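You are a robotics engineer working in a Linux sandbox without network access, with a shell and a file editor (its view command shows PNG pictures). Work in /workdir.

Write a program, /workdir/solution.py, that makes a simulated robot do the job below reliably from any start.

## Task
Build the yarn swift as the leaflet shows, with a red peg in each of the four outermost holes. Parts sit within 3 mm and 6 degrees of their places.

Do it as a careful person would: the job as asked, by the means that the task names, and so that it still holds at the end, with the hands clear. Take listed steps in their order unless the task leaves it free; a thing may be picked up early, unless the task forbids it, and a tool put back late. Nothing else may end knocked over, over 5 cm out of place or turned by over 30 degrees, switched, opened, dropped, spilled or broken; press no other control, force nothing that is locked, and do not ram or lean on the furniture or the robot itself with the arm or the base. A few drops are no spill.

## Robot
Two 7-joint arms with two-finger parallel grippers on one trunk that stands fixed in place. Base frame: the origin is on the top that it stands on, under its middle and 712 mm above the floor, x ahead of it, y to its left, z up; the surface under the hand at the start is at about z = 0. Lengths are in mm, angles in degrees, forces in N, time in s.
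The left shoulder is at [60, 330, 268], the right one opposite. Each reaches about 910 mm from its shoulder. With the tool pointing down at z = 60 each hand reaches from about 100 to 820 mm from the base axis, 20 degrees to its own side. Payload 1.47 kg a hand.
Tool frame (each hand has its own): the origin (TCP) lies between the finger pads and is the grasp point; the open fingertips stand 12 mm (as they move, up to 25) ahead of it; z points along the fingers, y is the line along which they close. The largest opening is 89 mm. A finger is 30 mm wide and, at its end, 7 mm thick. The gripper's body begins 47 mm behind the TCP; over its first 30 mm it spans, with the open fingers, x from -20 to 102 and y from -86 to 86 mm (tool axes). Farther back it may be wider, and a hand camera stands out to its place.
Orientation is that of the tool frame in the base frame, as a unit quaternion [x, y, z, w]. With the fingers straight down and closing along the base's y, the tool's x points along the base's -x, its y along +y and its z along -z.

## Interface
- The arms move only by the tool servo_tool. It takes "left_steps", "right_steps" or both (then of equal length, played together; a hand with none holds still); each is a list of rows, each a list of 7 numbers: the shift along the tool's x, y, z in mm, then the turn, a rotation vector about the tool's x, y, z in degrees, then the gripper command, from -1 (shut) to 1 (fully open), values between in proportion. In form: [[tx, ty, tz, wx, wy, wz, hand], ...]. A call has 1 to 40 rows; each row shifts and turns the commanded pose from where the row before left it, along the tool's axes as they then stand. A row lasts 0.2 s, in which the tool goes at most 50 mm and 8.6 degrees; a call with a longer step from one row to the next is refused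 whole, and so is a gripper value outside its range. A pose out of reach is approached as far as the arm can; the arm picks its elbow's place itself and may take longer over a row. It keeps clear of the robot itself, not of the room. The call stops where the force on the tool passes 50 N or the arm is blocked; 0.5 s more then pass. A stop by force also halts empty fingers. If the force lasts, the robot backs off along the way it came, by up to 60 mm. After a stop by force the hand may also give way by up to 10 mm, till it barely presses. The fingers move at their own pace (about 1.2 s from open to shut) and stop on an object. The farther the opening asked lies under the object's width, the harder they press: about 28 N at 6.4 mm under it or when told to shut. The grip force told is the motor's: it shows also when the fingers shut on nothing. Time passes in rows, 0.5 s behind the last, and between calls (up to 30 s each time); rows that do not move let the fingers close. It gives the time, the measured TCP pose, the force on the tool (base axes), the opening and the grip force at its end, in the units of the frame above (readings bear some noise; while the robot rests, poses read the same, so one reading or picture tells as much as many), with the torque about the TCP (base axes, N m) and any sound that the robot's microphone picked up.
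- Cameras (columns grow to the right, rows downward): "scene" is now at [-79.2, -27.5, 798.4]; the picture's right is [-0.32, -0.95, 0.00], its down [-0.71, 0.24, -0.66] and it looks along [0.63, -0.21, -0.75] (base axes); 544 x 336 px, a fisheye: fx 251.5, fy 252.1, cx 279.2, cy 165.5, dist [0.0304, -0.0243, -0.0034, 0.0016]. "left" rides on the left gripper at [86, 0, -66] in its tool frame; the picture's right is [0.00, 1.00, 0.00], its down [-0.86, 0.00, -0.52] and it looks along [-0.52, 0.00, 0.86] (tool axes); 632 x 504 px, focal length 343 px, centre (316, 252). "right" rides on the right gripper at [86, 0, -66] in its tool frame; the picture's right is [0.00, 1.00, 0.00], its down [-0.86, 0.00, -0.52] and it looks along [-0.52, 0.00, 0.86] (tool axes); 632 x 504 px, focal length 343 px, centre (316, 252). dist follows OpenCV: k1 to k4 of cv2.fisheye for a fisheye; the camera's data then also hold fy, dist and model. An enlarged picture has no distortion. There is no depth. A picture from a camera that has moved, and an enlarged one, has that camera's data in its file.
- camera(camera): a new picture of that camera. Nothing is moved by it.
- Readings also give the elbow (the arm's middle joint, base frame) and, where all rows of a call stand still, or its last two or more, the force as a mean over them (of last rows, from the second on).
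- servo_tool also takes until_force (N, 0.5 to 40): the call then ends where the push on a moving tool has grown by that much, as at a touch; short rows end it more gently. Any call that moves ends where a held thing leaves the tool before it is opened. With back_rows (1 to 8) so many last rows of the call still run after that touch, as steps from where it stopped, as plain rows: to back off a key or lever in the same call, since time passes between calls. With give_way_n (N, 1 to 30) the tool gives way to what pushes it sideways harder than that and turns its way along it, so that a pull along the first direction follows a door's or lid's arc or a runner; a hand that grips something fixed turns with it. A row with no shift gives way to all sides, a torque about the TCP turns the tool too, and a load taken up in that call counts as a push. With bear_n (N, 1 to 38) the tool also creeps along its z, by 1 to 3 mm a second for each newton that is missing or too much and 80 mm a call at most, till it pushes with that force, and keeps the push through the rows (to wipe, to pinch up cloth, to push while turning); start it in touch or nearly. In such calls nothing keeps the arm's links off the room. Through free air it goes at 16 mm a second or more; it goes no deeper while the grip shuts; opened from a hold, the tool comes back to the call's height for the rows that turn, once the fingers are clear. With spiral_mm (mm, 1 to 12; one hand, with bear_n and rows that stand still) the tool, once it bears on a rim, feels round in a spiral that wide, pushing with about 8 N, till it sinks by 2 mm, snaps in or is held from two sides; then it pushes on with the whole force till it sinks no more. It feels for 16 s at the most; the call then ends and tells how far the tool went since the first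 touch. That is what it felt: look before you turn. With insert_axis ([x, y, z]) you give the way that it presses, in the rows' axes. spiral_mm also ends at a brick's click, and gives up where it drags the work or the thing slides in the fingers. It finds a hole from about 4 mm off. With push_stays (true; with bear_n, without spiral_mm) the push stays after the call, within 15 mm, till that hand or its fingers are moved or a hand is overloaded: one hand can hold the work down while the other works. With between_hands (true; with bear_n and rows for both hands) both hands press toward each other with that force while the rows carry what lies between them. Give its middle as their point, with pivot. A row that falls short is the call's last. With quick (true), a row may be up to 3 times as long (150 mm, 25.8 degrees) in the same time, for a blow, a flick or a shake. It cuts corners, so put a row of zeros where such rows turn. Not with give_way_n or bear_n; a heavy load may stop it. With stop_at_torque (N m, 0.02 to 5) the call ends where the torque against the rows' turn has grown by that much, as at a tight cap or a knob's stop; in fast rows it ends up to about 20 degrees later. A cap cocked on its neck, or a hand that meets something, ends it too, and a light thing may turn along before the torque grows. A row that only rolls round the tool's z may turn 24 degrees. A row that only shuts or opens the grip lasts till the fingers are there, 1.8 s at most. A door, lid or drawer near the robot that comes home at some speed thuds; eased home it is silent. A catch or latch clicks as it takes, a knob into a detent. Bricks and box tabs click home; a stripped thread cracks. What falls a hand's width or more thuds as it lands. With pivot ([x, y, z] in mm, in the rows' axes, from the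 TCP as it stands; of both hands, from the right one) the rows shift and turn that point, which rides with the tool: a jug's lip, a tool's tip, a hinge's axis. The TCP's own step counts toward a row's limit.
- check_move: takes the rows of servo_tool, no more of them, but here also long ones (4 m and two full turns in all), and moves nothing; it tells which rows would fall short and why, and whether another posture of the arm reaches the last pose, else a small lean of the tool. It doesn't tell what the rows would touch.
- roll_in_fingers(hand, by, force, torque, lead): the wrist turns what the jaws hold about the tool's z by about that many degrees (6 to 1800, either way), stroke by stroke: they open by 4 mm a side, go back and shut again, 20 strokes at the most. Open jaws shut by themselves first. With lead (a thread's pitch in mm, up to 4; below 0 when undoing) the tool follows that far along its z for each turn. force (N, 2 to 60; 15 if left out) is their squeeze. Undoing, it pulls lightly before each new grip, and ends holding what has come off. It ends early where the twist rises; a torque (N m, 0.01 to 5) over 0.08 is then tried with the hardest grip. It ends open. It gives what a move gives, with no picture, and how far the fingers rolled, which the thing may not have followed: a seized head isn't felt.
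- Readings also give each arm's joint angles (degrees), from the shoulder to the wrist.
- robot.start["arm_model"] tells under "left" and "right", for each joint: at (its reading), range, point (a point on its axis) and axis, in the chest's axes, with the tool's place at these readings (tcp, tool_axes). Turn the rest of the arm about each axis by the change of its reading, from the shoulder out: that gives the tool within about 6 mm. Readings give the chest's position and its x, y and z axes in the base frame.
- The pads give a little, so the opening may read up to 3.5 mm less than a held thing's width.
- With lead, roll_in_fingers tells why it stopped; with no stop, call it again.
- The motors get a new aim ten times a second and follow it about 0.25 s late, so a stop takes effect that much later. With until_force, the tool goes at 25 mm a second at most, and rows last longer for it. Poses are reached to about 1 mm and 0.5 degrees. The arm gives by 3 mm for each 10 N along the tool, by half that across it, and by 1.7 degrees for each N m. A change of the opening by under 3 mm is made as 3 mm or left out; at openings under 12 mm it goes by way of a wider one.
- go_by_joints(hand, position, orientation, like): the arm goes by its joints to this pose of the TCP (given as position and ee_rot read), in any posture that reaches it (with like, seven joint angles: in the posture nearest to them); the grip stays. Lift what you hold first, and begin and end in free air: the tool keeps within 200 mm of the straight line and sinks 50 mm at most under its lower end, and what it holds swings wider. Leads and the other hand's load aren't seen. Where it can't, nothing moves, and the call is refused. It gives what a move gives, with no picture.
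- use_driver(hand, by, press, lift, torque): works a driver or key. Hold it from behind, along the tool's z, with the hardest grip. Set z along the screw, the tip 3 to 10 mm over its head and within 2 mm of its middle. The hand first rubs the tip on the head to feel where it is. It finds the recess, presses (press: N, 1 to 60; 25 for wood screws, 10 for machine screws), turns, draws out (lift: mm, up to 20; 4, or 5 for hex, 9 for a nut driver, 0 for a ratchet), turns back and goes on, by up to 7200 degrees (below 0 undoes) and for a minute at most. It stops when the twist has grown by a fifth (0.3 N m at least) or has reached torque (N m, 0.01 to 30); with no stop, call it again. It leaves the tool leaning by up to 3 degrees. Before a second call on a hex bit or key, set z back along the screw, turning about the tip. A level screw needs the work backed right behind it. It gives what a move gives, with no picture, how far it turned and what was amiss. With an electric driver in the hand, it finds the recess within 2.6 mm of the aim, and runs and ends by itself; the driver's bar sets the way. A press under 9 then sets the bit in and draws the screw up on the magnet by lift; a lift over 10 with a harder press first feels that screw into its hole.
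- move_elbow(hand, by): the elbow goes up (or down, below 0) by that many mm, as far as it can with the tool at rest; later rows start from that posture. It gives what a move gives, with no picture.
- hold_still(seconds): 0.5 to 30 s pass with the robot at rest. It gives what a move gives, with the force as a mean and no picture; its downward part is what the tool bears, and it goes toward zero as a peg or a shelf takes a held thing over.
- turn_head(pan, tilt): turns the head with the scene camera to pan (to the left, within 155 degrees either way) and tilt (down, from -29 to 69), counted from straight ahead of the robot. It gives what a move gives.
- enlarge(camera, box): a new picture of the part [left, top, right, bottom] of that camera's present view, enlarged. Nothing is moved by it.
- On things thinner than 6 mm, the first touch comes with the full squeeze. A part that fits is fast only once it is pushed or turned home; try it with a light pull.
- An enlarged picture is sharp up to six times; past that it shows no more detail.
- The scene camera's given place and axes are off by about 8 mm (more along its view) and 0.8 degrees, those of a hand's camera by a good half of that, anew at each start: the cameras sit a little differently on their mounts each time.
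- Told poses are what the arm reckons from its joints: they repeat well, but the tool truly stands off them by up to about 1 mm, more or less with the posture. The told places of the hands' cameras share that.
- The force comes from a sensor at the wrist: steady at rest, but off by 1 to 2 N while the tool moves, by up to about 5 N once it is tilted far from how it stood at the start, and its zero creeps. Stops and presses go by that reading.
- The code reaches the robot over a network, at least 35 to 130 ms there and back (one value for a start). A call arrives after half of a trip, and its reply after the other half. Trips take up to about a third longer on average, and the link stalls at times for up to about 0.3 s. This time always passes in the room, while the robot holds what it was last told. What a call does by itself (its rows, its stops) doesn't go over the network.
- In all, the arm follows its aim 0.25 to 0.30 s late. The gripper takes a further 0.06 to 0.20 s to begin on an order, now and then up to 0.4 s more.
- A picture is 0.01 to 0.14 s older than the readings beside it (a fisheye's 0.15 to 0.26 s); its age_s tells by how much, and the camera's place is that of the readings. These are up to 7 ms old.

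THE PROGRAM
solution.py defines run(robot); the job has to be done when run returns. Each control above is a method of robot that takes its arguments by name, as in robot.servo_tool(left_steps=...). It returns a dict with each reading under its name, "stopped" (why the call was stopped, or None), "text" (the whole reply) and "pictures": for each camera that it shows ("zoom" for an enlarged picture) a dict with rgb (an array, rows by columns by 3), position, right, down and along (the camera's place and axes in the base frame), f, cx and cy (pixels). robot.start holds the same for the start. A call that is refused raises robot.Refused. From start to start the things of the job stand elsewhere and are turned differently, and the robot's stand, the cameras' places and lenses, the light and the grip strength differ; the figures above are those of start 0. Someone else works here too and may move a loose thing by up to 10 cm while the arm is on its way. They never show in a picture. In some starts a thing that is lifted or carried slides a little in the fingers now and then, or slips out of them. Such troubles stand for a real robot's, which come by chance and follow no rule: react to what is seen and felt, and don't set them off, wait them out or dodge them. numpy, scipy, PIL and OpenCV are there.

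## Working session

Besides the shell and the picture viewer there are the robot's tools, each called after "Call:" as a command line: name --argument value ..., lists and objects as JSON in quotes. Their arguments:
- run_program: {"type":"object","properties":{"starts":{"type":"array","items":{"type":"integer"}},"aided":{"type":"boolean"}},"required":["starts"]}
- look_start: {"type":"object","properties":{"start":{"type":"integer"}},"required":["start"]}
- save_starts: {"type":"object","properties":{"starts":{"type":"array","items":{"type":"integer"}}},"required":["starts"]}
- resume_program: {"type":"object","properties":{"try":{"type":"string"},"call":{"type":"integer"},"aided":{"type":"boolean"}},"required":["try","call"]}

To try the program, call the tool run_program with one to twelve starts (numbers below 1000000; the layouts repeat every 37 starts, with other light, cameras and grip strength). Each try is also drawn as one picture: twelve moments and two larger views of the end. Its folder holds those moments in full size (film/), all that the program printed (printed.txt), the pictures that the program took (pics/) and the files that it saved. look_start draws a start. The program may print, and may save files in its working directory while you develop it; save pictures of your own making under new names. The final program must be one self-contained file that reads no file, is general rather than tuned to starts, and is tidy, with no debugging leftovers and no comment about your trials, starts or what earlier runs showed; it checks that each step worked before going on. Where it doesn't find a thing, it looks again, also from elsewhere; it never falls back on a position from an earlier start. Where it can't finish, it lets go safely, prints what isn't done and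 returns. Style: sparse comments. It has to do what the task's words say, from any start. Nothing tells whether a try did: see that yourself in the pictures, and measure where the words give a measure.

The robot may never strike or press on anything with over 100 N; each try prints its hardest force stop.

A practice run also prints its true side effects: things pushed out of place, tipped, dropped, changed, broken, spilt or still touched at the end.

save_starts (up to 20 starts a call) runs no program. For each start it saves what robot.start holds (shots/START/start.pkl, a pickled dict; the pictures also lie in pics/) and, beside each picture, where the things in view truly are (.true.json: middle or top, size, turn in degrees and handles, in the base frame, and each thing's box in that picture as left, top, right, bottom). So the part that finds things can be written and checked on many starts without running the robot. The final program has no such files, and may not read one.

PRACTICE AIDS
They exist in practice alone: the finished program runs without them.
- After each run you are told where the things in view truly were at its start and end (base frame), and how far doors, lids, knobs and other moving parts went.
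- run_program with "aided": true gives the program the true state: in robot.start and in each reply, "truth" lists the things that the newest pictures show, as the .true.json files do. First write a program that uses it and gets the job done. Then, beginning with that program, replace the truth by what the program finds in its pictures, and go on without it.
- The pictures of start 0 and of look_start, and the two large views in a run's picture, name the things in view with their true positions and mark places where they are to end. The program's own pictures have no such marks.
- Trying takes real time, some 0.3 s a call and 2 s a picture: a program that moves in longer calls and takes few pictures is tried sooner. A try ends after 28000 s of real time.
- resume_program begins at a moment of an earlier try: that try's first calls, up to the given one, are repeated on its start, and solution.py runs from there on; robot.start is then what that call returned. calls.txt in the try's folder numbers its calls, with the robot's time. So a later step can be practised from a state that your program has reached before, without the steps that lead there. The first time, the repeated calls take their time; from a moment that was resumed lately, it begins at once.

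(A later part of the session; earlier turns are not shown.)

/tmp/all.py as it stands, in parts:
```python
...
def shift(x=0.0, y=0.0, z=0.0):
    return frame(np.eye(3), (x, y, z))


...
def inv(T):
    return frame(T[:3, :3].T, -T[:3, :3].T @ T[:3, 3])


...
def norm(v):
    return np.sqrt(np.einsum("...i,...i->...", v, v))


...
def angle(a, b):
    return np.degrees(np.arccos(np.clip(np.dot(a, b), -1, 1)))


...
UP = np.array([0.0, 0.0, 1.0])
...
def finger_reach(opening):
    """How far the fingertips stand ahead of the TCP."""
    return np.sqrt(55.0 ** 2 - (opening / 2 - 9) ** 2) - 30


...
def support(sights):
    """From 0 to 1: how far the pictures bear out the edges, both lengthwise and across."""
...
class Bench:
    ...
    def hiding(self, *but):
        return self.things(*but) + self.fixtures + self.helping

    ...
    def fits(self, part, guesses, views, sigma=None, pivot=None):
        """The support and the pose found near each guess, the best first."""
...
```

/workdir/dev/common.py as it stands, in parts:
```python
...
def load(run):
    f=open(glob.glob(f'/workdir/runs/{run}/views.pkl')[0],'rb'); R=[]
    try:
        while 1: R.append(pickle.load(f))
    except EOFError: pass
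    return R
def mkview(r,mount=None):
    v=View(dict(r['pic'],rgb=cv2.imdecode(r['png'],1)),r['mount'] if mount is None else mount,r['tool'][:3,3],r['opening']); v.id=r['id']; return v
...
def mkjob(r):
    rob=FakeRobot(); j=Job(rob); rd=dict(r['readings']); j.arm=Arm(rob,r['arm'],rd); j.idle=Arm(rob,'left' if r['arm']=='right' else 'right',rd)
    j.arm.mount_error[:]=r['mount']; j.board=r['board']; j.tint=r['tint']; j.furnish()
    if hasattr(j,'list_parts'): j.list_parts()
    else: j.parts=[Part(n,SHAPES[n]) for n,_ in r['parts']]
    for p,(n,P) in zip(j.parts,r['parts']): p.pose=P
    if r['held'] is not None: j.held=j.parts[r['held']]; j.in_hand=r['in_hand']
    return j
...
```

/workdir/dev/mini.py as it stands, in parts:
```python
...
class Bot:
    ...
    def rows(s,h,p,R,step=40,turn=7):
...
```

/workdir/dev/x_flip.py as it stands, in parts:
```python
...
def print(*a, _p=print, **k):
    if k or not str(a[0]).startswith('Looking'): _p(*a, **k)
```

```bash
cd /workdir && sed -n 205,492p solution.py
```

```text
class Turned(Shape):
    """A turned part along z, given by its profile of (radius, z) from the bottom up."""

    is_round, axis = True, Z

    def __init__(self, colour, profile, solids, bore=0.0):
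        self.colour, self.profile, self.solids = colour, np.array(profile, float), solids
        r, z = self.profile.T
        self.half = np.array([r.max(), r.max(), z.max()])
        closed = np.vstack([(0, z[0]), self.profile, (0, z[-1])])
        along = unit(np.diff(closed, axis=0))
        normals = along[:, ::-1] * (1, -1)
        rims = []
        for (radius, height), below, above in zip(self.profile, normals, normals[1:]):
            for point, tangent, _, _ in ring_edge(height * Z, radius, Z, int(12 + 2 * radius)):
                out = unit(point * (1, 1, 0))
                rims.append((point, tangent, below[0] * out + below[1] * Z,
                             above[0] * out + above[1] * Z))
        holes = [(z[0] * Z, -Z), (z[-1] * Z, Z)] if bore else []
        for centre, normal in holes:
            rims += ring_edge(centre, bore / 2, normal)
        self.holes = np.array(holes).reshape(-1, 2, 3)
        self.edges = np.array(rims)
        self.flanks = np.array([(*(a + (b - a) * s / norm(b - a)), *normal)
                                for a, b, normal in zip(self.profile, self.profile[1:], normals[1:])
                                for s in spread(0, norm(b - a), 2.0) if normal[0] > 0.1])
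        facets = [apply(turn(z=a), [(radius, 0, height), Z, (0.966, 0.259, 0), (0.966, -0.259, 0)])
                  for radius, height, _, _ in self.flanks[1::4] for a in range(0, 360, 30)]
        ends = self.edges[np.abs(self.edges[:, 0, 2]) > 0.85 * z.max()]
        self.probes = np.vstack([facets, ends[::2]])
        self.core = (np.array([e[0] for e in ring_edge(0 * Z, 14, Z, 6)]) if bore
                     else np.outer(np.linspace(-0.85, 0.85, 6) * z.max(), Z))
        self.rests = [(np.eye(4), z.max()), (turn(y=90), r.max())]

    def outline(self, eye):
        faces = facing(self.edges, eye)
        sharp = np.einsum("ni,ni->n", self.edges[:, 2], self.edges[:, 3])
        crease = (sharp < 0.6) | (sharp > 0.9999)
        rims = self.edges[(faces.max(1) > 0) & ((faces.min(1) < 0) | crease)]
        r, z, nr, nz = self.flanks.T
        cosine = (r - nz * (eye[2] - z) / nr) / max(norm(eye[:2]), 1e-6)
        seen = np.abs(cosine) < 1
        points, tangents = [rims[:, 0]], [rims[:, 1]]
        for side in (-1, 1):
            a = np.arctan2(eye[1], eye[0]) + side * np.arccos(np.clip(cosine, -1, 1))
            points.append(np.stack([r * np.cos(a), r * np.sin(a), z], 1)[seen])
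            tangents.append(np.stack([-nz * np.cos(a), -nz * np.sin(a), nr], 1)[seen])
        points, tangents = np.vstack(points), np.vstack(tangents)
        ray = points[:, None] + unit(eye - points)[:, None] * np.arange(1.5, 100, 2)[:, None]
        limit = np.interp(ray[..., 2], self.profile[:, 1], self.profile[:, 0], -1, -1)
        free = (norm(ray[..., :2]) > limit - 0.2).all(1)
        return points[free], tangents[free]


class Lines(Shape):
    """Fixed edges, or painted lines if bright."""

    def __init__(self, edges, bright=False):
        self.edges, self.bright = np.array(edges), bright

    def outline(self, eye):
        edges = self.edges[facing(self.edges, eye).max(1) > 0.05]
        return edges[:, 0], edges[:, 1]


def rectangle(x, y, half_x, half_y, z, pitch):
    corners = [(x + a * half_x, y + b * half_y, z) for a, b in ((1, 1), (1, -1), (-1, -1), (-1, 1))]
    return [e for i in range(4) for e in line_edge(corners[i - 1], corners[i], Z, Z, pitch)]


PEG_HOLES, PEG_SHOULDER = (105, 135, 165), -31
ARM_HEIGHT = 43  # over the middle of the feet
LAP_PLAY = 1.4  # how far one arm turns before it takes the other along
TEAL_ROCK = 1.9  # how far the same play lets an end of the teal arm rest above or below level
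BOTTOM_FOOT = Bar("brown", (220, 40, 24), 1, 13.3)
CROSS_FOOT = Bar("brown", (220, 40, 24), -1, 13.3)
PLAIN_ARM = Bar("beech", (360, 32, 18), 1, 13.4, PEG_HOLES)
TEAL_ARM = Bar("teal", (360, 32, 18), -1, 13.4, PEG_HOLES)
COLLAR = Turned("cream", [(19, -11), (20, -10), (20, 10), (19, 11)],
                [post(0, 0, 20, (-11, 11))], bore=13)
SPINDLE = Turned("steel", [(4.1, -44), (6, -41), (6, 34.3), (3.8, 44)], [post(0, 0, 6, (-44, 44))])
PEG = Turned("red", [(3.5, -46), (4.95, -43.5), (4.95, -31), (10, -31), (10, -26.5), (7.5, -17),
                     (7.5, 26), (11, 34.5), (10.7, 41), (4.2, 46)],
             [post(0, 0, 5, (-46, -31)), post(0, 0, 10, (-31, -22)), post(0, 0, 7.5, (-22, 30)),
              post(0, 0, 11, (30, 46))])

MAT_TOP = 6.0
MAT_EDGE = Lines(rectangle(0, 0, 140, 380, MAT_TOP, 6))
MAT_GRID = Lines([((x + d, y, MAT_TOP), X, Z, Z) for x in range(-120, 120, 20)
                  for y in range(-360, 361, 20) for d in (7, 13)] +
                 [((x, y + d, MAT_TOP), Y, Z, Z) for x in range(-120, 121, 20)
                  for y in range(-360, 360, 20) for d in (7, 13)], bright=True)
JIG = shift(20, 0, 18) @ turn(z=90)
SPINDLE_STAND = shift(-10, 300, 50)
PEG_STANDS = [shift(x, y, 53) for y in (-230, -315) for x in (-10, 80)]


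# ---------------------------------------------------------------- measuring in pictures

RANDOM = np.random.default_rng(0)
CAMERA_MOUNT = shift(86.4, 0, -66) @ turn(y=-31.15) @ turn(z=90)


def finger_reach(opening):
    """How far the fingertips stand ahead of the TCP."""
    return np.sqrt(55.0 ** 2 - (opening / 2 - 9) ** 2) - 30


def finger_solids(opening):
    tip, y = finger_reach(opening), opening / 2
    solids = []
    for s in (-1, 1):
        solids += [box((-15, 15), (s * y, s * (y + 6.5)), (tip - 42, tip)),
                   box((-9, 9), (s * (y + 5), s * (y + 14)), (tip - 40, tip - 7)),
                   box((-14, 14), (s * (y + 1), s * (y + 19)), (-47, tip - 37))]
    return solids


def log_tones(rgb):
    """Per pixel log(R/G), log(B/G) and log(G)."""
    r, g, b = cv2.split(np.log(rgb + 8))
    return cv2.merge([r - g, b - g, g])


class View:
    """A hand camera's picture. All views share the array that holds the camera's mount error."""

    def __init__(self, picture, mount_error, tcp, opening):
        self.rgb = np.asarray(picture["rgb"], np.uint8)
        self.mount_error, self.opening = mount_error, opening
        axes = np.column_stack([picture[k] for k in ("right", "down", "along")])
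        self.tool = frame(Rotation.from_matrix(axes @ CAMERA_MOUNT[:3, :3].T).as_matrix(), tcp)
        self.f = picture["f"]
        self.centre = np.array([picture["cx"], picture["cy"]]) - 0.5
        self.size = np.array(self.rgb.shape[1::-1])

    @property
    def pose(self):
        return self.tool @ CAMERA_MOUNT @ twist(self.mount_error)

    @cached_property
    def smooth(self):
        return cv2.GaussianBlur(self.rgb.astype(np.float32), (0, 0), 0.7)

    @cached_property
    def tones(self):
        return log_tones(self.smooth)

    def project(self, points):
        q = apply(inv(self.pose), points)
        return q[..., :2] / np.maximum(q[..., 2:], 1.0) * self.f + self.centre

    def inside(self, pixels, border=3):
        return ((pixels > border) & (pixels < self.size - 1 - border)).all(-1)

    def sees(self, points, others=()):
        seen = self.inside(self.project(points))
        eye, tool = self.pose[:3, 3], self.tool
        for solid in finger_solids(self.opening):
            seen[seen] = ~solid.moved(tool).hides(points[seen], eye, 1.0)
        for solid in others:
            seen[seen] = ~solid.hides(points[seen], eye, -0.5)
        return seen

    def outline(self, shape, pose, others=()):
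        """A shape's visible edge points, their pixels, their normals, and which run lengthwise."""
        points, tangents = shape.outline(apply(inv(pose), self.pose[:3, 3]))
        seen = self.sees(apply(pose, points), others)
        points, tangents = points[seen], tangents[seen]
        pixels = self.project(apply(pose, points))
        along = unit(self.project(apply(pose, points + 0.1 * tangents)) - pixels)
        return points, pixels, along[:, ::-1] * (1, -1), np.abs(tangents @ shape.axis) > 0.99

    def scale(self, points):
        """Pixels per mm."""
        return self.f / norm(points - self.pose[:3, 3])

    def edges_across(self, pixels, normals, reach, bright=False):
        """The best edges within reach along each normal: their offsets and merits from 0 to 1."""
        if not len(pixels):
            return np.zeros((2, 0, 4))
        limit = min(np.ceil(reach.max()), 90) + 2.5
        steps = np.arange(-limit, limit + 0.1, 0.5)
        sideways = normals[:, ::-1] * (1, -1)
        lanes = np.array([
            cv2.remap(self.smooth, np.float32((pixels + side * sideways)[:, None]
                                              + steps[:, None] * normals[:, None]),
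                      None, cv2.INTER_CUBIC, borderMode=cv2.BORDER_REPLICATE)
            for side in (-1.5, 0, 1.5)])
        profile = lanes.mean(0)
        if bright:
            grey = profile.sum(2)
            strength = grey[:, 4:-4] - np.maximum(grey[:, :-8], grey[:, 8:]) * 0.6 \
                - np.minimum(grey[:, :-8], grey[:, 8:]) * 0.4
        else:
            strength = norm(profile[:, 5:-3] - profile[:, 3:-5])
        steps = steps[5:-5]
        a, b, c = strength[:, :-2], strength[:, 1:-1], strength[:, 2:]
        askew = norm(lanes[0] - lanes[2])[:, 5:-5]
        merit = b ** 2 / (b ** 2 + (0.7 * askew) ** 2 + 4 * np.abs(b) + 25)
        merit *= (b >= a) & (b > c) & (b > 2) & (np.abs(steps) <= reach[:, None])
        best = np.arange(len(pixels))[:, None], np.argsort(-merit, 1)[:, :4]
        a, b, c = a[best], b[best], c[best]
        fine = 0.25 * (a - c) / np.minimum(a - 2 * b + c, -1e-6)
        return steps[best[1]] + np.clip(fine, -0.5, 0.5), merit[best]


def adjust(layout, sigma, reaches):
    """The parameters x that bring most model edges onto edges in the pictures.

    layout(x) lists (view, shape, pose, solids that may hide it); sigma is the spread expected
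    of each parameter, 0 for a fixed one; each round looks for edges within its reach in mm.
    """
    free = np.flatnonzero(sigma)
    x, sigma = np.zeros(len(sigma)), np.array(sigma, float)[free]
    for reach in reaches:
        samples, edges = [], []
        for view, shape, pose, others in layout(x):
            points, pixels, normals, _ = view.outline(shape, pose, others)
            scale = view.scale(apply(pose, points))
            samples.append((points, normals))
            edges.append((*view.edges_across(pixels, normals, reach * scale + 2, shape.bright),
                          scale))
        offsets, merits, scale = map(np.concatenate, zip(*edges))

        def across(at):
            return np.concatenate([
                (view.project(apply(pose, points)) * normals).sum(1)
                for (view, _, pose, _), (points, normals) in zip(layout(at), samples)])

        J = (np.stack([across(x + 0.01 * np.eye(len(x))[i]) for i in free]) - across(x)).T / 0.01
        steps = RANDOM.normal(0, sigma * reach / reaches[0], (60 if reach > 1.5 else 1, len(free)))
        steps[0] = 0
        for blur in np.geomspace(reach / 3, max(0.1, reach / 20), 7):
            width = 0.5 + blur * scale
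            misses = (offsets - (steps @ J.T)[..., None]) / width[:, None]
            pull = merits * np.exp(-0.5 * np.minimum(misses ** 2, 30))
            targets = offsets[np.arange(len(J)), pull.argmax(-1)]
            weights = 0.3 * pull.max(-1) / width ** 2
            normal = (J.T * weights[:, None]) @ J + np.diag(sigma ** -2)
            wanted = (weights * targets) @ J - x[free] / sigma ** 2
            steps = np.linalg.solve(normal, wanted[..., None])[..., 0]
        scores = pull.max(-1).sum(1) - 0.5 * norm((x[free] + steps) / sigma) ** 2
        x[free] += steps[scores.argmax()]
    layout(x)
    return x


def support(sights):
    """From 0 to 1: how far the pictures bear out the edges, both lengthwise and across."""
    hits, counts = np.zeros(2), np.zeros(2)
    for view, shape, pose, others in sights:
        points, pixels, normals, lengthwise = view.outline(shape, pose, others)
        slack = 1.1 + 0.25 * view.scale(apply(pose, points))
        merits = view.edges_across(pixels, normals, slack, shape.bright)[1][:, 0]
        hits += np.bincount(lengthwise, np.clip(merits * 4 - 0.7, 0, 1), 2)
        counts += np.bincount(lengthwise, minlength=2)
    overall = hits.sum() / (counts.sum() + 10)
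    return float(np.min((hits + 15 * overall) / (counts + 15)))


def fit(items, views, pivot, sigma, reaches=(6, 3, 1, 1)):
    """Moves items (shape, pose, solids that may hide it) as one. Returns support and motion."""
    def motion(x):
        return pivot @ twist(x) @ inv(pivot)

    def layout(x):
        return [(view, shape, motion(x) @ pose, others)
                for view in views for shape, pose, others in items]

    x = adjust(layout, sigma, reaches)
    return support(layout(x)), motion(x)


# ---------------------------------------------------------------- finding things

# log(R/G) and log(B/G) relative to the mat's: their middle, their spread, their slant.
COLOURS = {"mat": ((0.0, 0.0), (0.11, 0.07), 0.0),
           "teal": ((-0.07, 0.18), (0.28, 0.09), 0.0),
           "red": ((1.05, 0.12), (0.26, 0.25), 0.0),
           "brown": ((0.62, -0.02), (0.11, 0.19), 0.7),
           "beech": ((0.55, -0.19), (0.13, 0.16), 0.2),
           "cream": ((0.35, 0.04), (0.10, 0.12), 0.0),
           "steel": ((0.30, 0.10), (0.18, 0.15), 0.0)}


class Evidence:
```

```bash
cd /workdir && cat build.py dev/recorder.py dev/common.py dev/err.py dev/ed.py lg.sh ev.sh; ls runs | tr '\n' ' ' | cut -c1-6000
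```

```text
import glob,sys,os
src=''.join(open(f).read() for f in sorted(glob.glob('/workdir/src/[a-z]_*.py')))
if 'final' in sys.argv:
    src=''.join(l for l in src.splitlines(True) if not l.rstrip().endswith('#D'))
else:
    for a in sys.argv[1:]: src+=open(a).read()
    src+=open('/workdir/dev/recorder.py').read()
compile(src,'solution.py','exec')
open('/workdir/solution.py','w').write(src); print(len(src.splitlines()),'lines')


# ================================================================ development only
import pickle, time, traceback
np.set_printoptions(precision=1, suppress=True, linewidth=200)
_LOG = open('log.txt', 'w')
_REC = open('views.pkl', 'wb')
_S = dict(truth={}, n=0, job=None, calls=0, t=0)
_NAMES = {'cross foot': 'swift cross foot', 'collar': 'swift collar', 'plain arm': 'plain swift arm', 'teal arm': 'teal swift arm',
          'peg': 'swift peg', 'spindle': 'swift spindle', 'bottom foot': 'swift bottom foot'}
def note(*a):
    print('[%d %.0f]' % (_S['calls'], _S['t']), *a, file=_LOG, flush=True)
def moved(a, b):
    return np.r_[b[:3, 3] - a[:3, 3], untwist(b @ inv(a))[3:]]
def truth(part, pose):
    c = [t for t in _S['truth'] or [] if t['name'] == _NAMES[part.name]]
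    if not c or pose is None: return ''
    t = min(c, key=lambda t: norm(pose[:3, 3] - t['centre']))
    return 'T %s %s/%s e%s' % (t['centre'], t['yaw'], t['tilt'], np.round(pose[:3, 3] - t['centre'], 1))
class _Robot:
    def __init__(s, r): s._r = r; s.start = r.start; s.Refused = r.Refused
    def __getattr__(s, name):
        f = getattr(s._r, name)
        def call(**kw):
            _S['calls'] += 1
            r = f(**kw)
            _S['t'] = r.get('t', _S['t'])
            if name == 'camera': _S['truth'] = r.get('truth')
            if name == 'check_move':
                if 'fall short' in r['text']: note('   .check', r['text'][:150])
            elif r.get('stopped') or r.get('heard') or 'out of reach' in r['text'] and name != 'move_elbow':
                h = _S['job'].arm.name if _S['job'].arm else 'right'
                note('   .%s' % name, r.get('stopped'), r.get('heard', ''), 'OUT OF REACH' * ('out of reach' in r['text']), r.get(h + '_position'), r.get(h + '_contact_force'), r.get(h + '_opening'))
            return r
        return call
_view = Arm.view
def _rec_view(self, picture):
    v = _view(self, picture); v.id = _S['n']; _S['n'] += 1
    j = _S['job']
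    pickle.dump(dict(id=v.id, png=cv2.imencode('.png', v.rgb, [cv2.IMWRITE_PNG_COMPRESSION, 1])[1], pic={k: x for k, x in picture.items() if k != 'rgb'},
                     tool=self.pose, opening=self.opening, mount=self.mount_error.copy(), truth=_S['truth'], tint=getattr(j, 'tint', None), board=j.board,
                     parts=[(p.name, p.pose) for p in j.parts], held=j.parts.index(j.held) if j.held else None, in_hand=getattr(j, 'in_hand', None), arm=self.name,
                     readings={k: x for k, x in self.readings.items() if k not in ('pictures', 'truth', 'text')}), _REC)
    _REC.flush()
    return v
Arm.view = _rec_view
_init = Job.__init__
def _job_init(self, robot):
    _init(self, robot); _S['job'] = self
Job.__init__ = _job_init
_run = run
def run(robot):
    t0, c0 = time.time(), time.process_time()
    try:
        _run(_Robot(robot))
    except Exception:
        note('CRASH', traceback.format_exc()); print('CRASH', traceback.format_exc()[-200:])
    note('real %.0f cpu %.0f pictures %d' % (time.time() - t0, time.process_time() - c0, _S['n']))
import glob,pickle,sys,time,os
src=''.join(open(f).read() for f in sorted(glob.glob('/workdir/src/[a-y]_*.py')))
open('/tmp/all.py','w').write(src)
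exec(compile(src,'/tmp/all.py','exec'))
def note(*a): print(*a)
np.set_printoptions(precision=2,suppress=True,linewidth=170)
def overlay(view,items,scale=2,crop=None):
    im=cv2.resize(view.rgb,None,fx=scale,fy=scale,interpolation=cv2.INTER_CUBIC)
    for it in items:
        shape,pose=it[:2]; others=it[2] if len(it)>2 else ()
        _,px,_,_=view.outline(shape,pose,others)
        for u in px:
            cv2.circle(im,tuple(int(round(v*16)) for v in ((u+.5)*scale-.5)),14,(255,0,255),-1,cv2.LINE_AA,4)
    if crop is not None: im=im[int(crop[1]*scale):int(crop[3]*scale),int(crop[0]*scale):int(crop[2]*scale)]
    return im
def save(ims,name='/workdir/pics/a.png',cols=2):
    h=max(i.shape[0] for i in ims);w=max(i.shape[1] for i in ims)
    M=np.zeros((h*((len(ims)+cols-1)//cols),w*cols,3),'u1')
    for k,i in enumerate(ims): M[k//cols*h:k//cols*h+i.shape[0],k%cols*w:k%cols*w+i.shape[1]]=i
    cv2.imwrite(name,M[...,::-1])
SHAPES={'cross foot':CROSS_FOOT,'collar':COLLAR,'plain arm':PLAIN_ARM,'teal arm':TEAL_ARM,'peg':PEG,'spindle':SPINDLE,'bottom foot':BOTTOM_FOOT}
def moved(a, b): return np.r_[b[:3, 3] - a[:3, 3], untwist(b @ inv(a))[3:]]
def truth(*a): return ''
def load(run):
    f=open(glob.glob(f'/workdir/runs/{run}/views.pkl')[0],'rb'); R=[]
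    try:
        while 1: R.append(pickle.load(f))
    except EOFError: pass
    return R
def mkview(r,mount=None):
    v=View(dict(r['pic'],rgb=cv2.imdecode(r['png'],1)),r['mount'] if mount is None else mount,r['tool'][:3,3],r['opening']); v.id=r['id']; return v
class FakeRobot:
    start=pickle.load(open('/workdir/shots/1/start.pkl','rb'))
    class Refused(Exception): pass
    def check_move(s,**k): return dict(text='every row is in reach')
def mkjob(r):
    rob=FakeRobot(); j=Job(rob); rd=dict(r['readings']); j.arm=Arm(rob,r['arm'],rd); j.idle=Arm(rob,'left' if r['arm']=='right' else 'right',rd)
    j.arm.mount_error[:]=r['mount']; j.board=r['board']; j.tint=r['tint']; j.furnish()
    if hasattr(j,'list_parts'): j.list_parts()
    else: j.parts=[Part(n,SHAPES[n]) for n,_ in r['parts']]
    for p,(n,P) in zip(j.parts,r['parts']): p.pose=P
    if r['held'] is not None: j.held=j.parts[r['held']]; j.in_hand=r['in_hand']
    return j
import collections
def why(j,f):
    """run f and tally which solid blocked which caller"""
    global is_clear
    old=is_clear; C=collections.Counter(); od=Solid.distance; last=[0]
    def dist(s,p): last[0]=s; return od(s,p)
    def spy(*a):
        ok=old(*a)
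        if not ok:
            fr=sys._getframe(1); s=last[0]
            C[(fr.f_code.co_name,fr.f_lineno,str(s.pose[:3,3].round()),str(s.half.round()))]+=1
        return ok
    is_clear=spy; Solid.distance=dist; t=time.time(); r=f(); is_clear=old; Solid.distance=od
    for k,n in C.most_common(int(os.environ.get("N",6))): print('   ',n,*k)
    print('    %.1fs'%(time.time()-t),flush=True); return r
# final true errors: pegs against the ideal places (absolute), and hub parts
exec(open('/workdir/dev/common.py').read())
W=[]
for run in sys.argv[1:]:
    R=load(run); T={}
    for r in R[-4:]:
        for t in r['truth']:
            if 'swift' in t['name']: T[t['name'],tuple(np.round(np.array(t['centre'])/50))]=t
    yb=50*round(R[-1]['board'][1,3]/50); hub=np.array([285,yb,0.]); e=[]; h=[]; z=[]
    for (n,_),t in T.items():
        c=np.array(t['centre'])-hub
        if n=='swift peg' and c[2]>90: e.append(norm(np.abs(c)-(116.67,116.67,101))); z.append(abs(c[2]-101))
        elif 'arm' in n or 'collar' in n or 'spindle' in n or 'foot' in n: h.append(norm(c[:2]))
    W.append(max(e))
    print('%s %.1f/%.1f%s'%(run[9:],max(e),max(h),'T'*int(max(z)>1.5)),end=' | ')
print('\nmean worst %.2f, over 3: %d of %d'%(np.mean(W),sum(w>3 for w in W),len(W)))
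def sub(f,a,b,n=1):
    f='/workdir/src/'+[x for x in __import__('os').listdir('/workdir/src') if x.startswith(f+'_')][0] if len(f)==1 else f
    s=open(f).read(); assert s.count(a)>=1,(f,a); assert n==0 or s.count(a)==1,('many',f,a); open(f,'w').write(s.replace(a,b))
def between(f,a,b,new):
    f='/workdir/src/'+[x for x in __import__('os').listdir('/workdir/src') if x.startswith(f+'_')][0] if len(f)==1 else f
    s=open(f).read(); i=s.index(a); j=s.index(b,i+1) if b else len(s); open(f,'w').write(s[:i]+new+s[j:])
#!/bin/bash
# compact log view: lg.sh RUN [from-regex] [lines]
sed -n "/${2:-.}/,\$p" runs/$1/log.txt | sed -E -e 's/\.0([], ])/\1/g' -e 's/  +/ /g' -e 's/\[ /[/g' -e 's/ \]/]/g' -e 's/the force on the tool changed by as much as was asked; the commanded pose now lies on the row.s line, as far along as the tool got/TOUCH/' -e 's/stopped in row ([0-9]+) \((left|right) hand\):/r\1/' -e 's/the held thing left the tool;[^[]*/LEFT THE TOOL /' -e 's/, / /g' | cut -c1-${W:-190} | head -${3:-60}
#!/bin/bash
# events only: ev.sh RUN [from-regex] [lines]
W=${W:-160} ./lg.sh $1 "${2:-=====}" 5000 | grep -E "plan |set aside|TROUBLE|find |LEFT|limit|CRASH|real |no way|thud|MISS|\] [0-9][0-9]+ 0\.|DROP|drag" | awk '{k=$3 $4; if (k==p) n++; else {if(n>1) print "   (x" n+1 ")"; n=0}; if (n<2) print; p=k}' | head -${3:-40}
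002_start1 004_start0 005_start0 006_start12 007_start0 008_start1 008_start10 008_start12 008_start14 008_start16 008_start19 008_start2 008_start22 008_start26 008_start3 008_start30 008_start5 009_start1 016_start0 016_start12 016_start13 016_start6 020_start0 020_start12 020_start13 020_start6 021_start1 021_start10 021_start14 021_start2 021_start22 021_start26 022_start1 022_start10 022_start14 022_start2 022_start22 022_start26 022_start28 022_start5 026_start10 026_start3 026_start4 026_start7 026_start8 026_start9 030_start10 030_start11 030_start15 030_start16 030_start17 030_start3 030_start4 030_start7 030_start8 030_start9 031_start15 032_start15 033_start0 034_start18 034_start19 034_start20 034_start21 034_start23 034_start24 034_start25 034_start27 034_start29 034_start30 034_start31 034_start32 035_start18 035_start19 035_start20 035_start25 035_start30 035_start32 035_start33 035_start34 035_start35 035_start36 036_start38 036_start42 036_start47 036_start51 036_start59 036_start67 037_start37 037_start39 037_start40 037_start41 037_start43 037_start44 037_start45 037_start46 037_start48 037_start49 037_start50 037_start59 038_start39 038_start45 038_start47 038_start49 039_start45 039_start47 039_start49 040_start52 040_start53 040_start54 040_start55 040_start56 040_start57 040_start58 040_start60 040_start61 040_start62 040_start63 040_start64 041_start48 041_start49 041_start58 041_start63 042_start58 043_start48 043_start49 043_start58 043_start63 043_start64 043_start67 044_start65 044_start66 044_start68 044_start69 044_start70 044_start71 044_start72 044_start73 044_start74 044_start75 044_start76 044_start84 045_start65 045_start70 045_start72 045_start74 045_start75 045_start76 046_start72 047_start72 048_start70 048_start77 048_start78 048_start79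 048_start80 048_start81 048_start82 048_start83 048_start85 048_start86 048_start87 048_start88 049_start100 049_start89 049_start90 049_start91 049_start92 049_start93 049_start94 049_start95 049_start96 049_start97 049_start98 049_start99 050_start97 051_start97 052_start72 052_start97 053_start97 054_start47 054_start52 054_start54 054_start64 054_start72 054_start83 054_start95 054_start97 055_start101 055_start102 055_start103 055_start104 055_start105 055_start106 055_start107 055_start108 055_start109 055_start110 055_start111 055_start112 056_start113 056_start114 056_start115 056_start116 056_start117 056_start118 056_start119 056_start120 056_start121 056_start122 056_start123 056_start124 
```

```bash
cd /workdir && cat > dev/spin.py <<'E'
# per aided run: hand pitch range and true-vs-believed spindle while held, foot shift over the spindle step
exec(open('/workdir/dev/common.py').read())
for run in sys.argv[1:]:
    R=load(run); rows=[]
    for i,r in enumerate(R):
        if r['held'] is not None and r['parts'][r['held']][0]=='spindle' and r['pic']['f']<400: rows.append(i)
    if not rows: continue
    def T(r,n):
        c=[t for t in r['truth'] or [] if t['name']==n]; return c[0] if c else None
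    pit=[angle(R[i]['tool'][:3,2],-UP) for i in rows]
    low=[i for i in rows if T(R[i],'swift spindle') and T(R[i],'swift spindle')['centre'][2]<58 and abs(T(R[i],'swift spindle')['centre'][0]-285)<10]
    mv=norm(R[low[-1]]['tool'][:2,3]-R[low[0]]['tool'][:2,3]) if low else -1
    f0=[T(R[i],'swift cross foot') for i in rows if T(R[i],'swift cross foot')][0]
    a=R[rows[-1]+2]; f1=T(a,'swift cross foot'); s1=T(a,'swift spindle')
    print(run[:3],run[9:],'looks',len(rows),'pitch %.1f'%max(pit),'inhole',len(low),'moved %.1f'%mv,'tilts',[T(R[i],'swift spindle')['tilt'] for i in low],'after',s1 and s1['tilt'],'foot',f1 and np.array(f1['centre'])[:2]-f0['centre'][:2])
E
python dev/spin.py $(ls runs | grep -E '^(048|055|040)_')
```

```text
040 52 looks 4 pitch 0.8 inhole 1 moved 0.0 tilts [0] after 0 foot [0. 0.]
040 53 looks 4 pitch 0.6 inhole 1 moved 0.0 tilts [0] after 0 foot [0. 0.]
040 54 looks 4 pitch 0.4 inhole 1 moved 0.0 tilts [0] after 0 foot [0. 0.]
040 55 looks 7 pitch 1.6 inhole 3 moved 1.3 tilts [1, 1, 2] after 0 foot [0. 0.]
040 56 looks 5 pitch 1.0 inhole 1 moved 0.0 tilts [1] after 0 foot [0. 0.]
040 57 looks 5 pitch 0.5 inhole 2 moved 0.7 tilts [0, 0] after 0 foot [0. 0.]
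040 58 looks 4 pitch 0.7 inhole 1 moved 0.0 tilts [0] after 0 foot [0. 0.]
040 60 looks 9 pitch 7.2 inhole 3 moved 1.8 tilts [1, 1, 1] after 0 foot [0. 0.]
040 61 looks 6 pitch 2.1 inhole 1 moved 0.0 tilts [2] after 0 foot [0. 0.]
040 62 looks 6 pitch 0.5 inhole 1 moved 0.0 tilts [0] after 0 foot [0. 0.]
040 63 looks 4 pitch 0.6 inhole 1 moved 0.0 tilts [0] after 0 foot [0. 0.]
040 64 looks 4 pitch 0.7 inhole 1 moved 0.0 tilts [0] after 0 foot [0. 0.]
048 70 looks 5 pitch 1.2 inhole 2 moved 1.1 tilts [1, 1] after 0 foot [0. 0.]
048 77 looks 4 pitch 0.8 inhole 1 moved 0.0 tilts [0] after 0 foot [0. 0.]
048 78 looks 5 pitch 0.9 inhole 1 moved 0.0 tilts [2] after 0 foot [0. 0.]
048 79 looks 4 pitch 0.4 inhole 1 moved 0.0 tilts [0] after 0 foot [0. 0.]
048 80 looks 4 pitch 1.5 inhole 1 moved 0.0 tilts [0] after 0 foot [-1.  0.]
048 81 looks 7 pitch 1.6 inhole 2 moved 0.3 tilts [1, 1] after 0 foot [ 0. -1.]
048 82 looks 11 pitch 15.3 inhole 1 moved 0.0 tilts [0] after 0 foot [-1.  0.]
048 83 looks 9 pitch 20.9 inhole 3 moved 1.8 tilts [0, 1, 1] after 0 foot [0. 0.]
048 85 looks 5 pitch 0.5 inhole 2 moved 0.6 tilts [0, 0] after 0 foot [0. 0.]
048 86 looks 4 pitch 1.2 inhole 1 moved 0.0 tilts [0] after 0 foot [0. 0.]
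048 87 looks 5 pitch 0.9 inhole 1 moved 0.0 tilts [1] after 0 foot [0. 0.]
048 88 looks 6 pitch 0.6 inhole 1 moved 0.0 tilts [1] after 0 foot [0. 0.]
055 101 looks 4 pitch 0.6 inhole 1 moved 0.0 tilts [0] after 0 foot [0. 0.]
055 102 looks 4 pitch 0.8 inhole 1 moved 0.0 tilts [0] after 0 foot [0. 0.]
055 103 looks 5 pitch 0.7 inhole 2 moved 0.4 tilts [1, 0] after 0 foot [0. 0.]
055 104 looks 4 pitch 0.5 inhole 1 moved 0.0 tilts [0] after 0 foot [0. 0.]
055 105 looks 4 pitch 0.5 inhole 1 moved 0.0 tilts [1] after 0 foot [0. 0.]
055 106 looks 6 pitch 1.0 inhole 1 moved 0.0 tilts [1] after 0 foot [ 0. -1.]
055 107 looks 7 pitch 1.9 inhole 4 moved 1.8 tilts [0, 0, 1, 2] after 0 foot [1. 0.]
055 108 looks 5 pitch 0.6 inhole 1 moved 0.0 tilts [0] after 0 foot [0. 0.]
055 109 looks 5 pitch 0.4 inhole 2 moved 1.2 tilts [0, 0] after 0 foot [0. 0.]
055 110 looks 4 pitch 0.6 inhole 1 moved 0.0 tilts [0] after 0 foot [0. 0.]
055 111 looks 4 pitch 0.8 inhole 1 moved 0.0 tilts [1] after 0 foot [0. 0.]
055 112 looks 8 pitch 1.0 inhole 4 moved 2.2 tilts [1, 2, 2, 2] after 0 foot [0. 0.]
```

```bash
cd /workdir && cat > dev/spin2.py <<'E'
exec(open('/workdir/dev/common.py').read())
for run in sys.argv[1:]:
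    R=load(run); out=[]
    for i,r in enumerate(R[:-2]):
        if r['held'] is not None and r['parts'][r['held']][0]=='spindle' and r['pic']['f']<400:
            t=[t for t in r['truth'] if t['name']=='swift spindle']
            if not t: continue
            t=t[0]; est=r['tool']@R[i+2]['in_hand']
            out.append('%d:%.0f/%.1f z%d e%.1f'%(i,t['tilt'],angle(est[:3,2],UP),t['centre'][2],norm(est[:3,3]-t['centre'])))
    print(run[:3],run[9:],' | '.join(out))
E
python dev/spin2.py 040_start55 040_start60 040_start61 048_start78 048_start81 048_start82 048_start83 055_start107 055_start112; sed -n 836,856p solution.py; sed -n 1173,1194p solution.py
```

```text
040 55 33:0/0.8 z100 e0.9 | 35:1/0.7 z101 e1.0 | 37:0/0.6 z78 e1.4 | 39:1/0.2 z78 e1.9 | 41:1/2.7 z54 e2.5 | 43:1/2.8 z54 e3.2 | 45:2/2.9 z54 e3.5
040 60 27:0/0.5 z100 e0.9 | 29:0/0.4 z102 e0.5 | 31:0/0.3 z78 e0.9 | 33:1/8.4 z54 e5.5 | 35:1/7.1 z82 e3.7 | 37:8/6.3 z81 e2.2 | 39:1/0.5 z79 e1.6 | 41:1/2.7 z54 e2.1 | 43:1/2.8 z54 e1.9
040 61 29:0/0.4 z100 e1.0 | 31:0/0.8 z102 e1.1 | 33:0/0.7 z78 e1.9 | 35:1/0.4 z79 e2.5 | 37:1/0.2 z80 e2.5 | 39:2/0.2 z54 e2.2
048 78 25:0/0.3 z100 e1.0 | 27:0/0.3 z103 e1.1 | 29:0/1.3 z79 e3.6 | 31:1/0.4 z80 e4.6 | 33:2/3.5 z55 e3.3
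048 81 25:0/0.3 z100 e0.5 | 27:1/0.3 z102 e1.2 | 29:0/0.7 z76 e1.7 | 31:0/0.3 z78 e1.4 | 33:1/0.2 z78 e1.3 | 35:1/2.1 z54 e1.9 | 37:1/2.7 z54 e2.5
048 82 33:0/0.0 z100 e0.6 | 47:90/89.2 z42 e0.8 | 61:90/89.4 z41 e1.3 | 63:90/89.6 z261 e0.6 | 65:90/89.6 z261 e0.6 | 99:90/89.4 z66 e0.9 | 101:91/90.7 z261 e0.3 | 107:0/0.1 z288 e0.9 | 109:0/0.2 z103 e0.8 | 111:0/0.2 z78 e0.8 | 113:0/0.8 z54 e0.9
048 83 25:0/0.0 z100 e0.8 | 49:70/53.3 z55 e13.3 | 51:107/107.3 z274 e0.4 | 57:0/0.6 z290 e0.9 | 59:0/0.3 z103 e0.7 | 61:0/0.7 z77 e0.3 | 63:0/1.8 z54 e1.2 | 65:1/0.9 z54 e0.9 | 67:1/1.2 z54 e1.5
055 107 39:0/0.4 z100 e0.7 | 41:0/0.6 z102 e0.9 | 43:0/0.3 z79 e1.0 | 45:0/2.4 z54 e3.1 | 47:0/2.6 z54 e3.3 | 49:1/3.0 z54 e3.0 | 51:2/4.4 z54 e2.9
055 112 39:0/0.3 z100 e1.4 | 41:0/0.2 z103 e1.4 | 43:0/0.7 z77 e1.1 | 45:1/0.1 z77 e0.2 | 47:1/2.7 z54 e2.4 | 49:2/3.9 z54 e1.8 | 51:2/4.3 z54 e2.4 | 53:2/4.5 z54 e2.1
                like=[float(azimuth), -15, 0, 115, 0, 80, 0]))

    def view(self, picture):
        return View(picture, self.mount_error, self.pose[:3, 3], self.opening)

    def look(self):
        self.readings.update(self.robot.camera(camera=self.name))
        return self.view(self.readings["pictures"][self.name])

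    def zoom(self, view, point, radius):
        """An enlarged view of what lies within the radius of a point."""
        half = np.clip(view.f * radius / norm(point - view.pose[:3, 3]), 45, 240)
        centre = np.clip(view.project(point), half, view.size - half)
        corners = [int(v) for v in (*(centre - half), *(centre + half))]
        return self.view(self.robot.enlarge(camera=self.name, box=corners)["pictures"]["zoom"])


# ---------------------------------------------------------------- the bench

FAINT, ENOUGH, SURE = 0.45, 0.58, 0.78  # shares of a shape's edges that the pictures bear out

    def fits(self, part, guesses, views, sigma=None, pivot=None):
        """The support and the pose found near each guess, the best first."""
        shape, others = part.shape, self.hiding(part)
        sigma = sigma or ((3, 3, 1.5, 1.5, 1.5, 0) if shape.is_round else (3, 3, 1.5, 0.7, 1, 2))
        found = []
        for guess in guesses:
            share, motion = fit([(shape, guess, others)], views,
                                guess if pivot is None else pivot, sigma)
            found.append((share, motion @ guess))
        return sorted(found, key=lambda result: -result[0])

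    def locate(self, part, guesses, views, sigma=None, pivot=None, least=ENOUGH):
        """Takes the pose near the guesses that the views bear out best; gives its support, or 0."""
        for share, pose in self.fits(part, guesses, views, sigma, pivot)[:1]:
            if share > least:
                part.pose = pose
                return share
        return 0.0

    def track(self, part, views):
        return part.pose is not None and self.locate(part, [part.pose], views)
```

```bash
cd /workdir && nproc && cat > dev/spin3.py <<'E'
# held spindle: support of the pose measured after the pick vs a refit, and both errors
exec(open('/workdir/dev/common.py').read())
run=sys.argv[1]
R=load(run); out=[]; first=None
for i,r in enumerate(R[:-2]):
    held=r['held'] is not None and r['parts'][r['held']][0]=='spindle'
    if not held: first=None
    if held and r['pic']['f']<400 and R[i+1]['pic']['f']>400:
        t=[t for t in r['truth'] if t['name']=='swift spindle']
        if not t: continue
        t=t[0]; j=mkjob(r); p=j.held; views=[mkview(r),mkview(R[i+1])]
        new=first is None
        if new: first=r['in_hand']
        old=r['tool']@first
        s0=support([(v,p.shape,old,j.hiding(p)) for v in views])
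        pads=r['tool']@shift(z=finger_reach(r['opening'])-10)
        s1,est=j.fits(p,[old],views,(3,.5,3,1.5,4,1.5),pads)[0]
        d=(inv(r['tool'])@est)[:3,3]-first[:3,3]
        print(run[:3],run[9:],i,'new' if new else 'old',int(t['centre'][2]),'%.2f %.2f'%(s0,s1),'%.1f %.1f'%(norm(old[:3,3]-t['centre']),norm(est[:3,3]-t['centre'])),'%.1f'%angle(old[:3,2],est[:3,2]),'%.1f %.1f'%(d[0],d[2]))
        if new: first=inv(r['tool'])@est
E
export OMP_NUM_THREADS=1 OPENBLAS_NUM_THREADS=1; ls runs | grep -E '^(035|036|037|040|043|045|048|054|055)_' | while read r; do [ -f runs/$r/views.pkl ] && echo $r; done | timeout 560 xargs -P 3 -n 1 python dev/spin3.py > /tmp/spin3.txt 2>/tmp/spin3.err; wc -l /tmp/spin3.txt; tail -3 /tmp/spin3.err
python - <<'E'
import numpy as np
L=[l.split() for l in open('/tmp/spin3.txt')]
for name,sel in (('pick',lambda l:l[3]=='new'),('hover',lambda l:l[3]=='old' and 95<int(l[4])<115),('mouth',lambda l:l[3]=='old' and 70<int(l[4])<90),('in',lambda l:l[3]=='old' and 50<int(l[4])<60)):
    A=np.array([[float(x) for x in l[5:]] for l in L if sel(l)])
    print(name,len(A))
    for k,n in enumerate(('s0','s1','e0','e1','turn','dx','dz')): print('   ',n,np.round(np.percentile(A[:,k],[0,5,50,90,97,100]),2))
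    print('    gain',np.round(np.percentile(A[:,1]-A[:,0],[0,5,50,90,97,100]),2))
E
```

```text
2
408 /tmp/spin3.txt
pick 92
    s0 [0.33 0.58 0.83 0.89 0.91 0.93]
    s1 [0.59 0.72 0.84 0.89 0.9  0.92]
    e0 [ 0.2   0.36  0.85  1.5   2.94 21.7 ]
    e1 [ 0.2   0.36  0.9   1.3   5.23 24.  ]
    turn [0.   0.1  0.3  0.7  1.56 6.4 ]
    dx [-2.9  -0.59  0.2   0.6   1.03  1.3 ]
    dz [-2.3  -0.9  -0.1   0.4   0.73  6.4 ]
    gain [-0.07 -0.04  0.02  0.22  0.27  0.47]
hover 83
    s0 [0.37 0.53 0.88 0.92 0.94 0.95]
    s1 [0.38 0.81 0.89 0.92 0.94 0.96]
    e0 [ 0.1   0.3   0.7   1.4   2.17 23.3 ]
    e1 [ 0.1   0.3   0.8   1.48  1.75 23.3 ]
    turn [0.   0.1  0.3  0.58 0.8  1.2 ]
    dx [-1.5  -1.09 -0.1   0.4   0.55  0.7 ]
    dz [-0.6  -0.49  0.2   1.16  1.65  2.8 ]
    gain [-0.04 -0.03  0.    0.04  0.39  0.44]
mouth 119
    s0 [0.37 0.68 0.85 0.9  0.91 0.94]
    s1 [0.49 0.8  0.86 0.9  0.91 0.92]
    e0 [ 0.1   0.3   0.7   1.32  1.65 22.6 ]
    e1 [ 0.1   0.3   0.9   1.62  2.34 19.4 ]
    turn [0.1  0.1  0.4  1.   1.15 1.5 ]
    dx [-2.  -1.4 -0.4  0.3  0.5  0.6]
    dz [-0.4  -0.3   0.5   1.6   2.05  3.3 ]
    gain [-0.06 -0.03  0.    0.06  0.33  0.5 ]
in 109
    s0 [0.38 0.53 0.81 0.86 0.88 0.9 ]
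    s1 [0.54 0.78 0.82 0.86 0.89 0.92]
    e0 [ 0.1  0.3  0.7  1.5  2.  23.3]
    e1 [ 0.2   0.4   1.2   2.1   2.98 25.4 ]
    turn [0.1 0.2 1.2 2.2 2.6 3.1]
    dx [-2.8  -2.5  -0.9   0.2   0.38  0.4 ]
    dz [-2.   -0.56  0.2   0.8   1.45  2.3 ]
    gain [-0.07 -0.04  0.    0.16  0.35  0.49]
```

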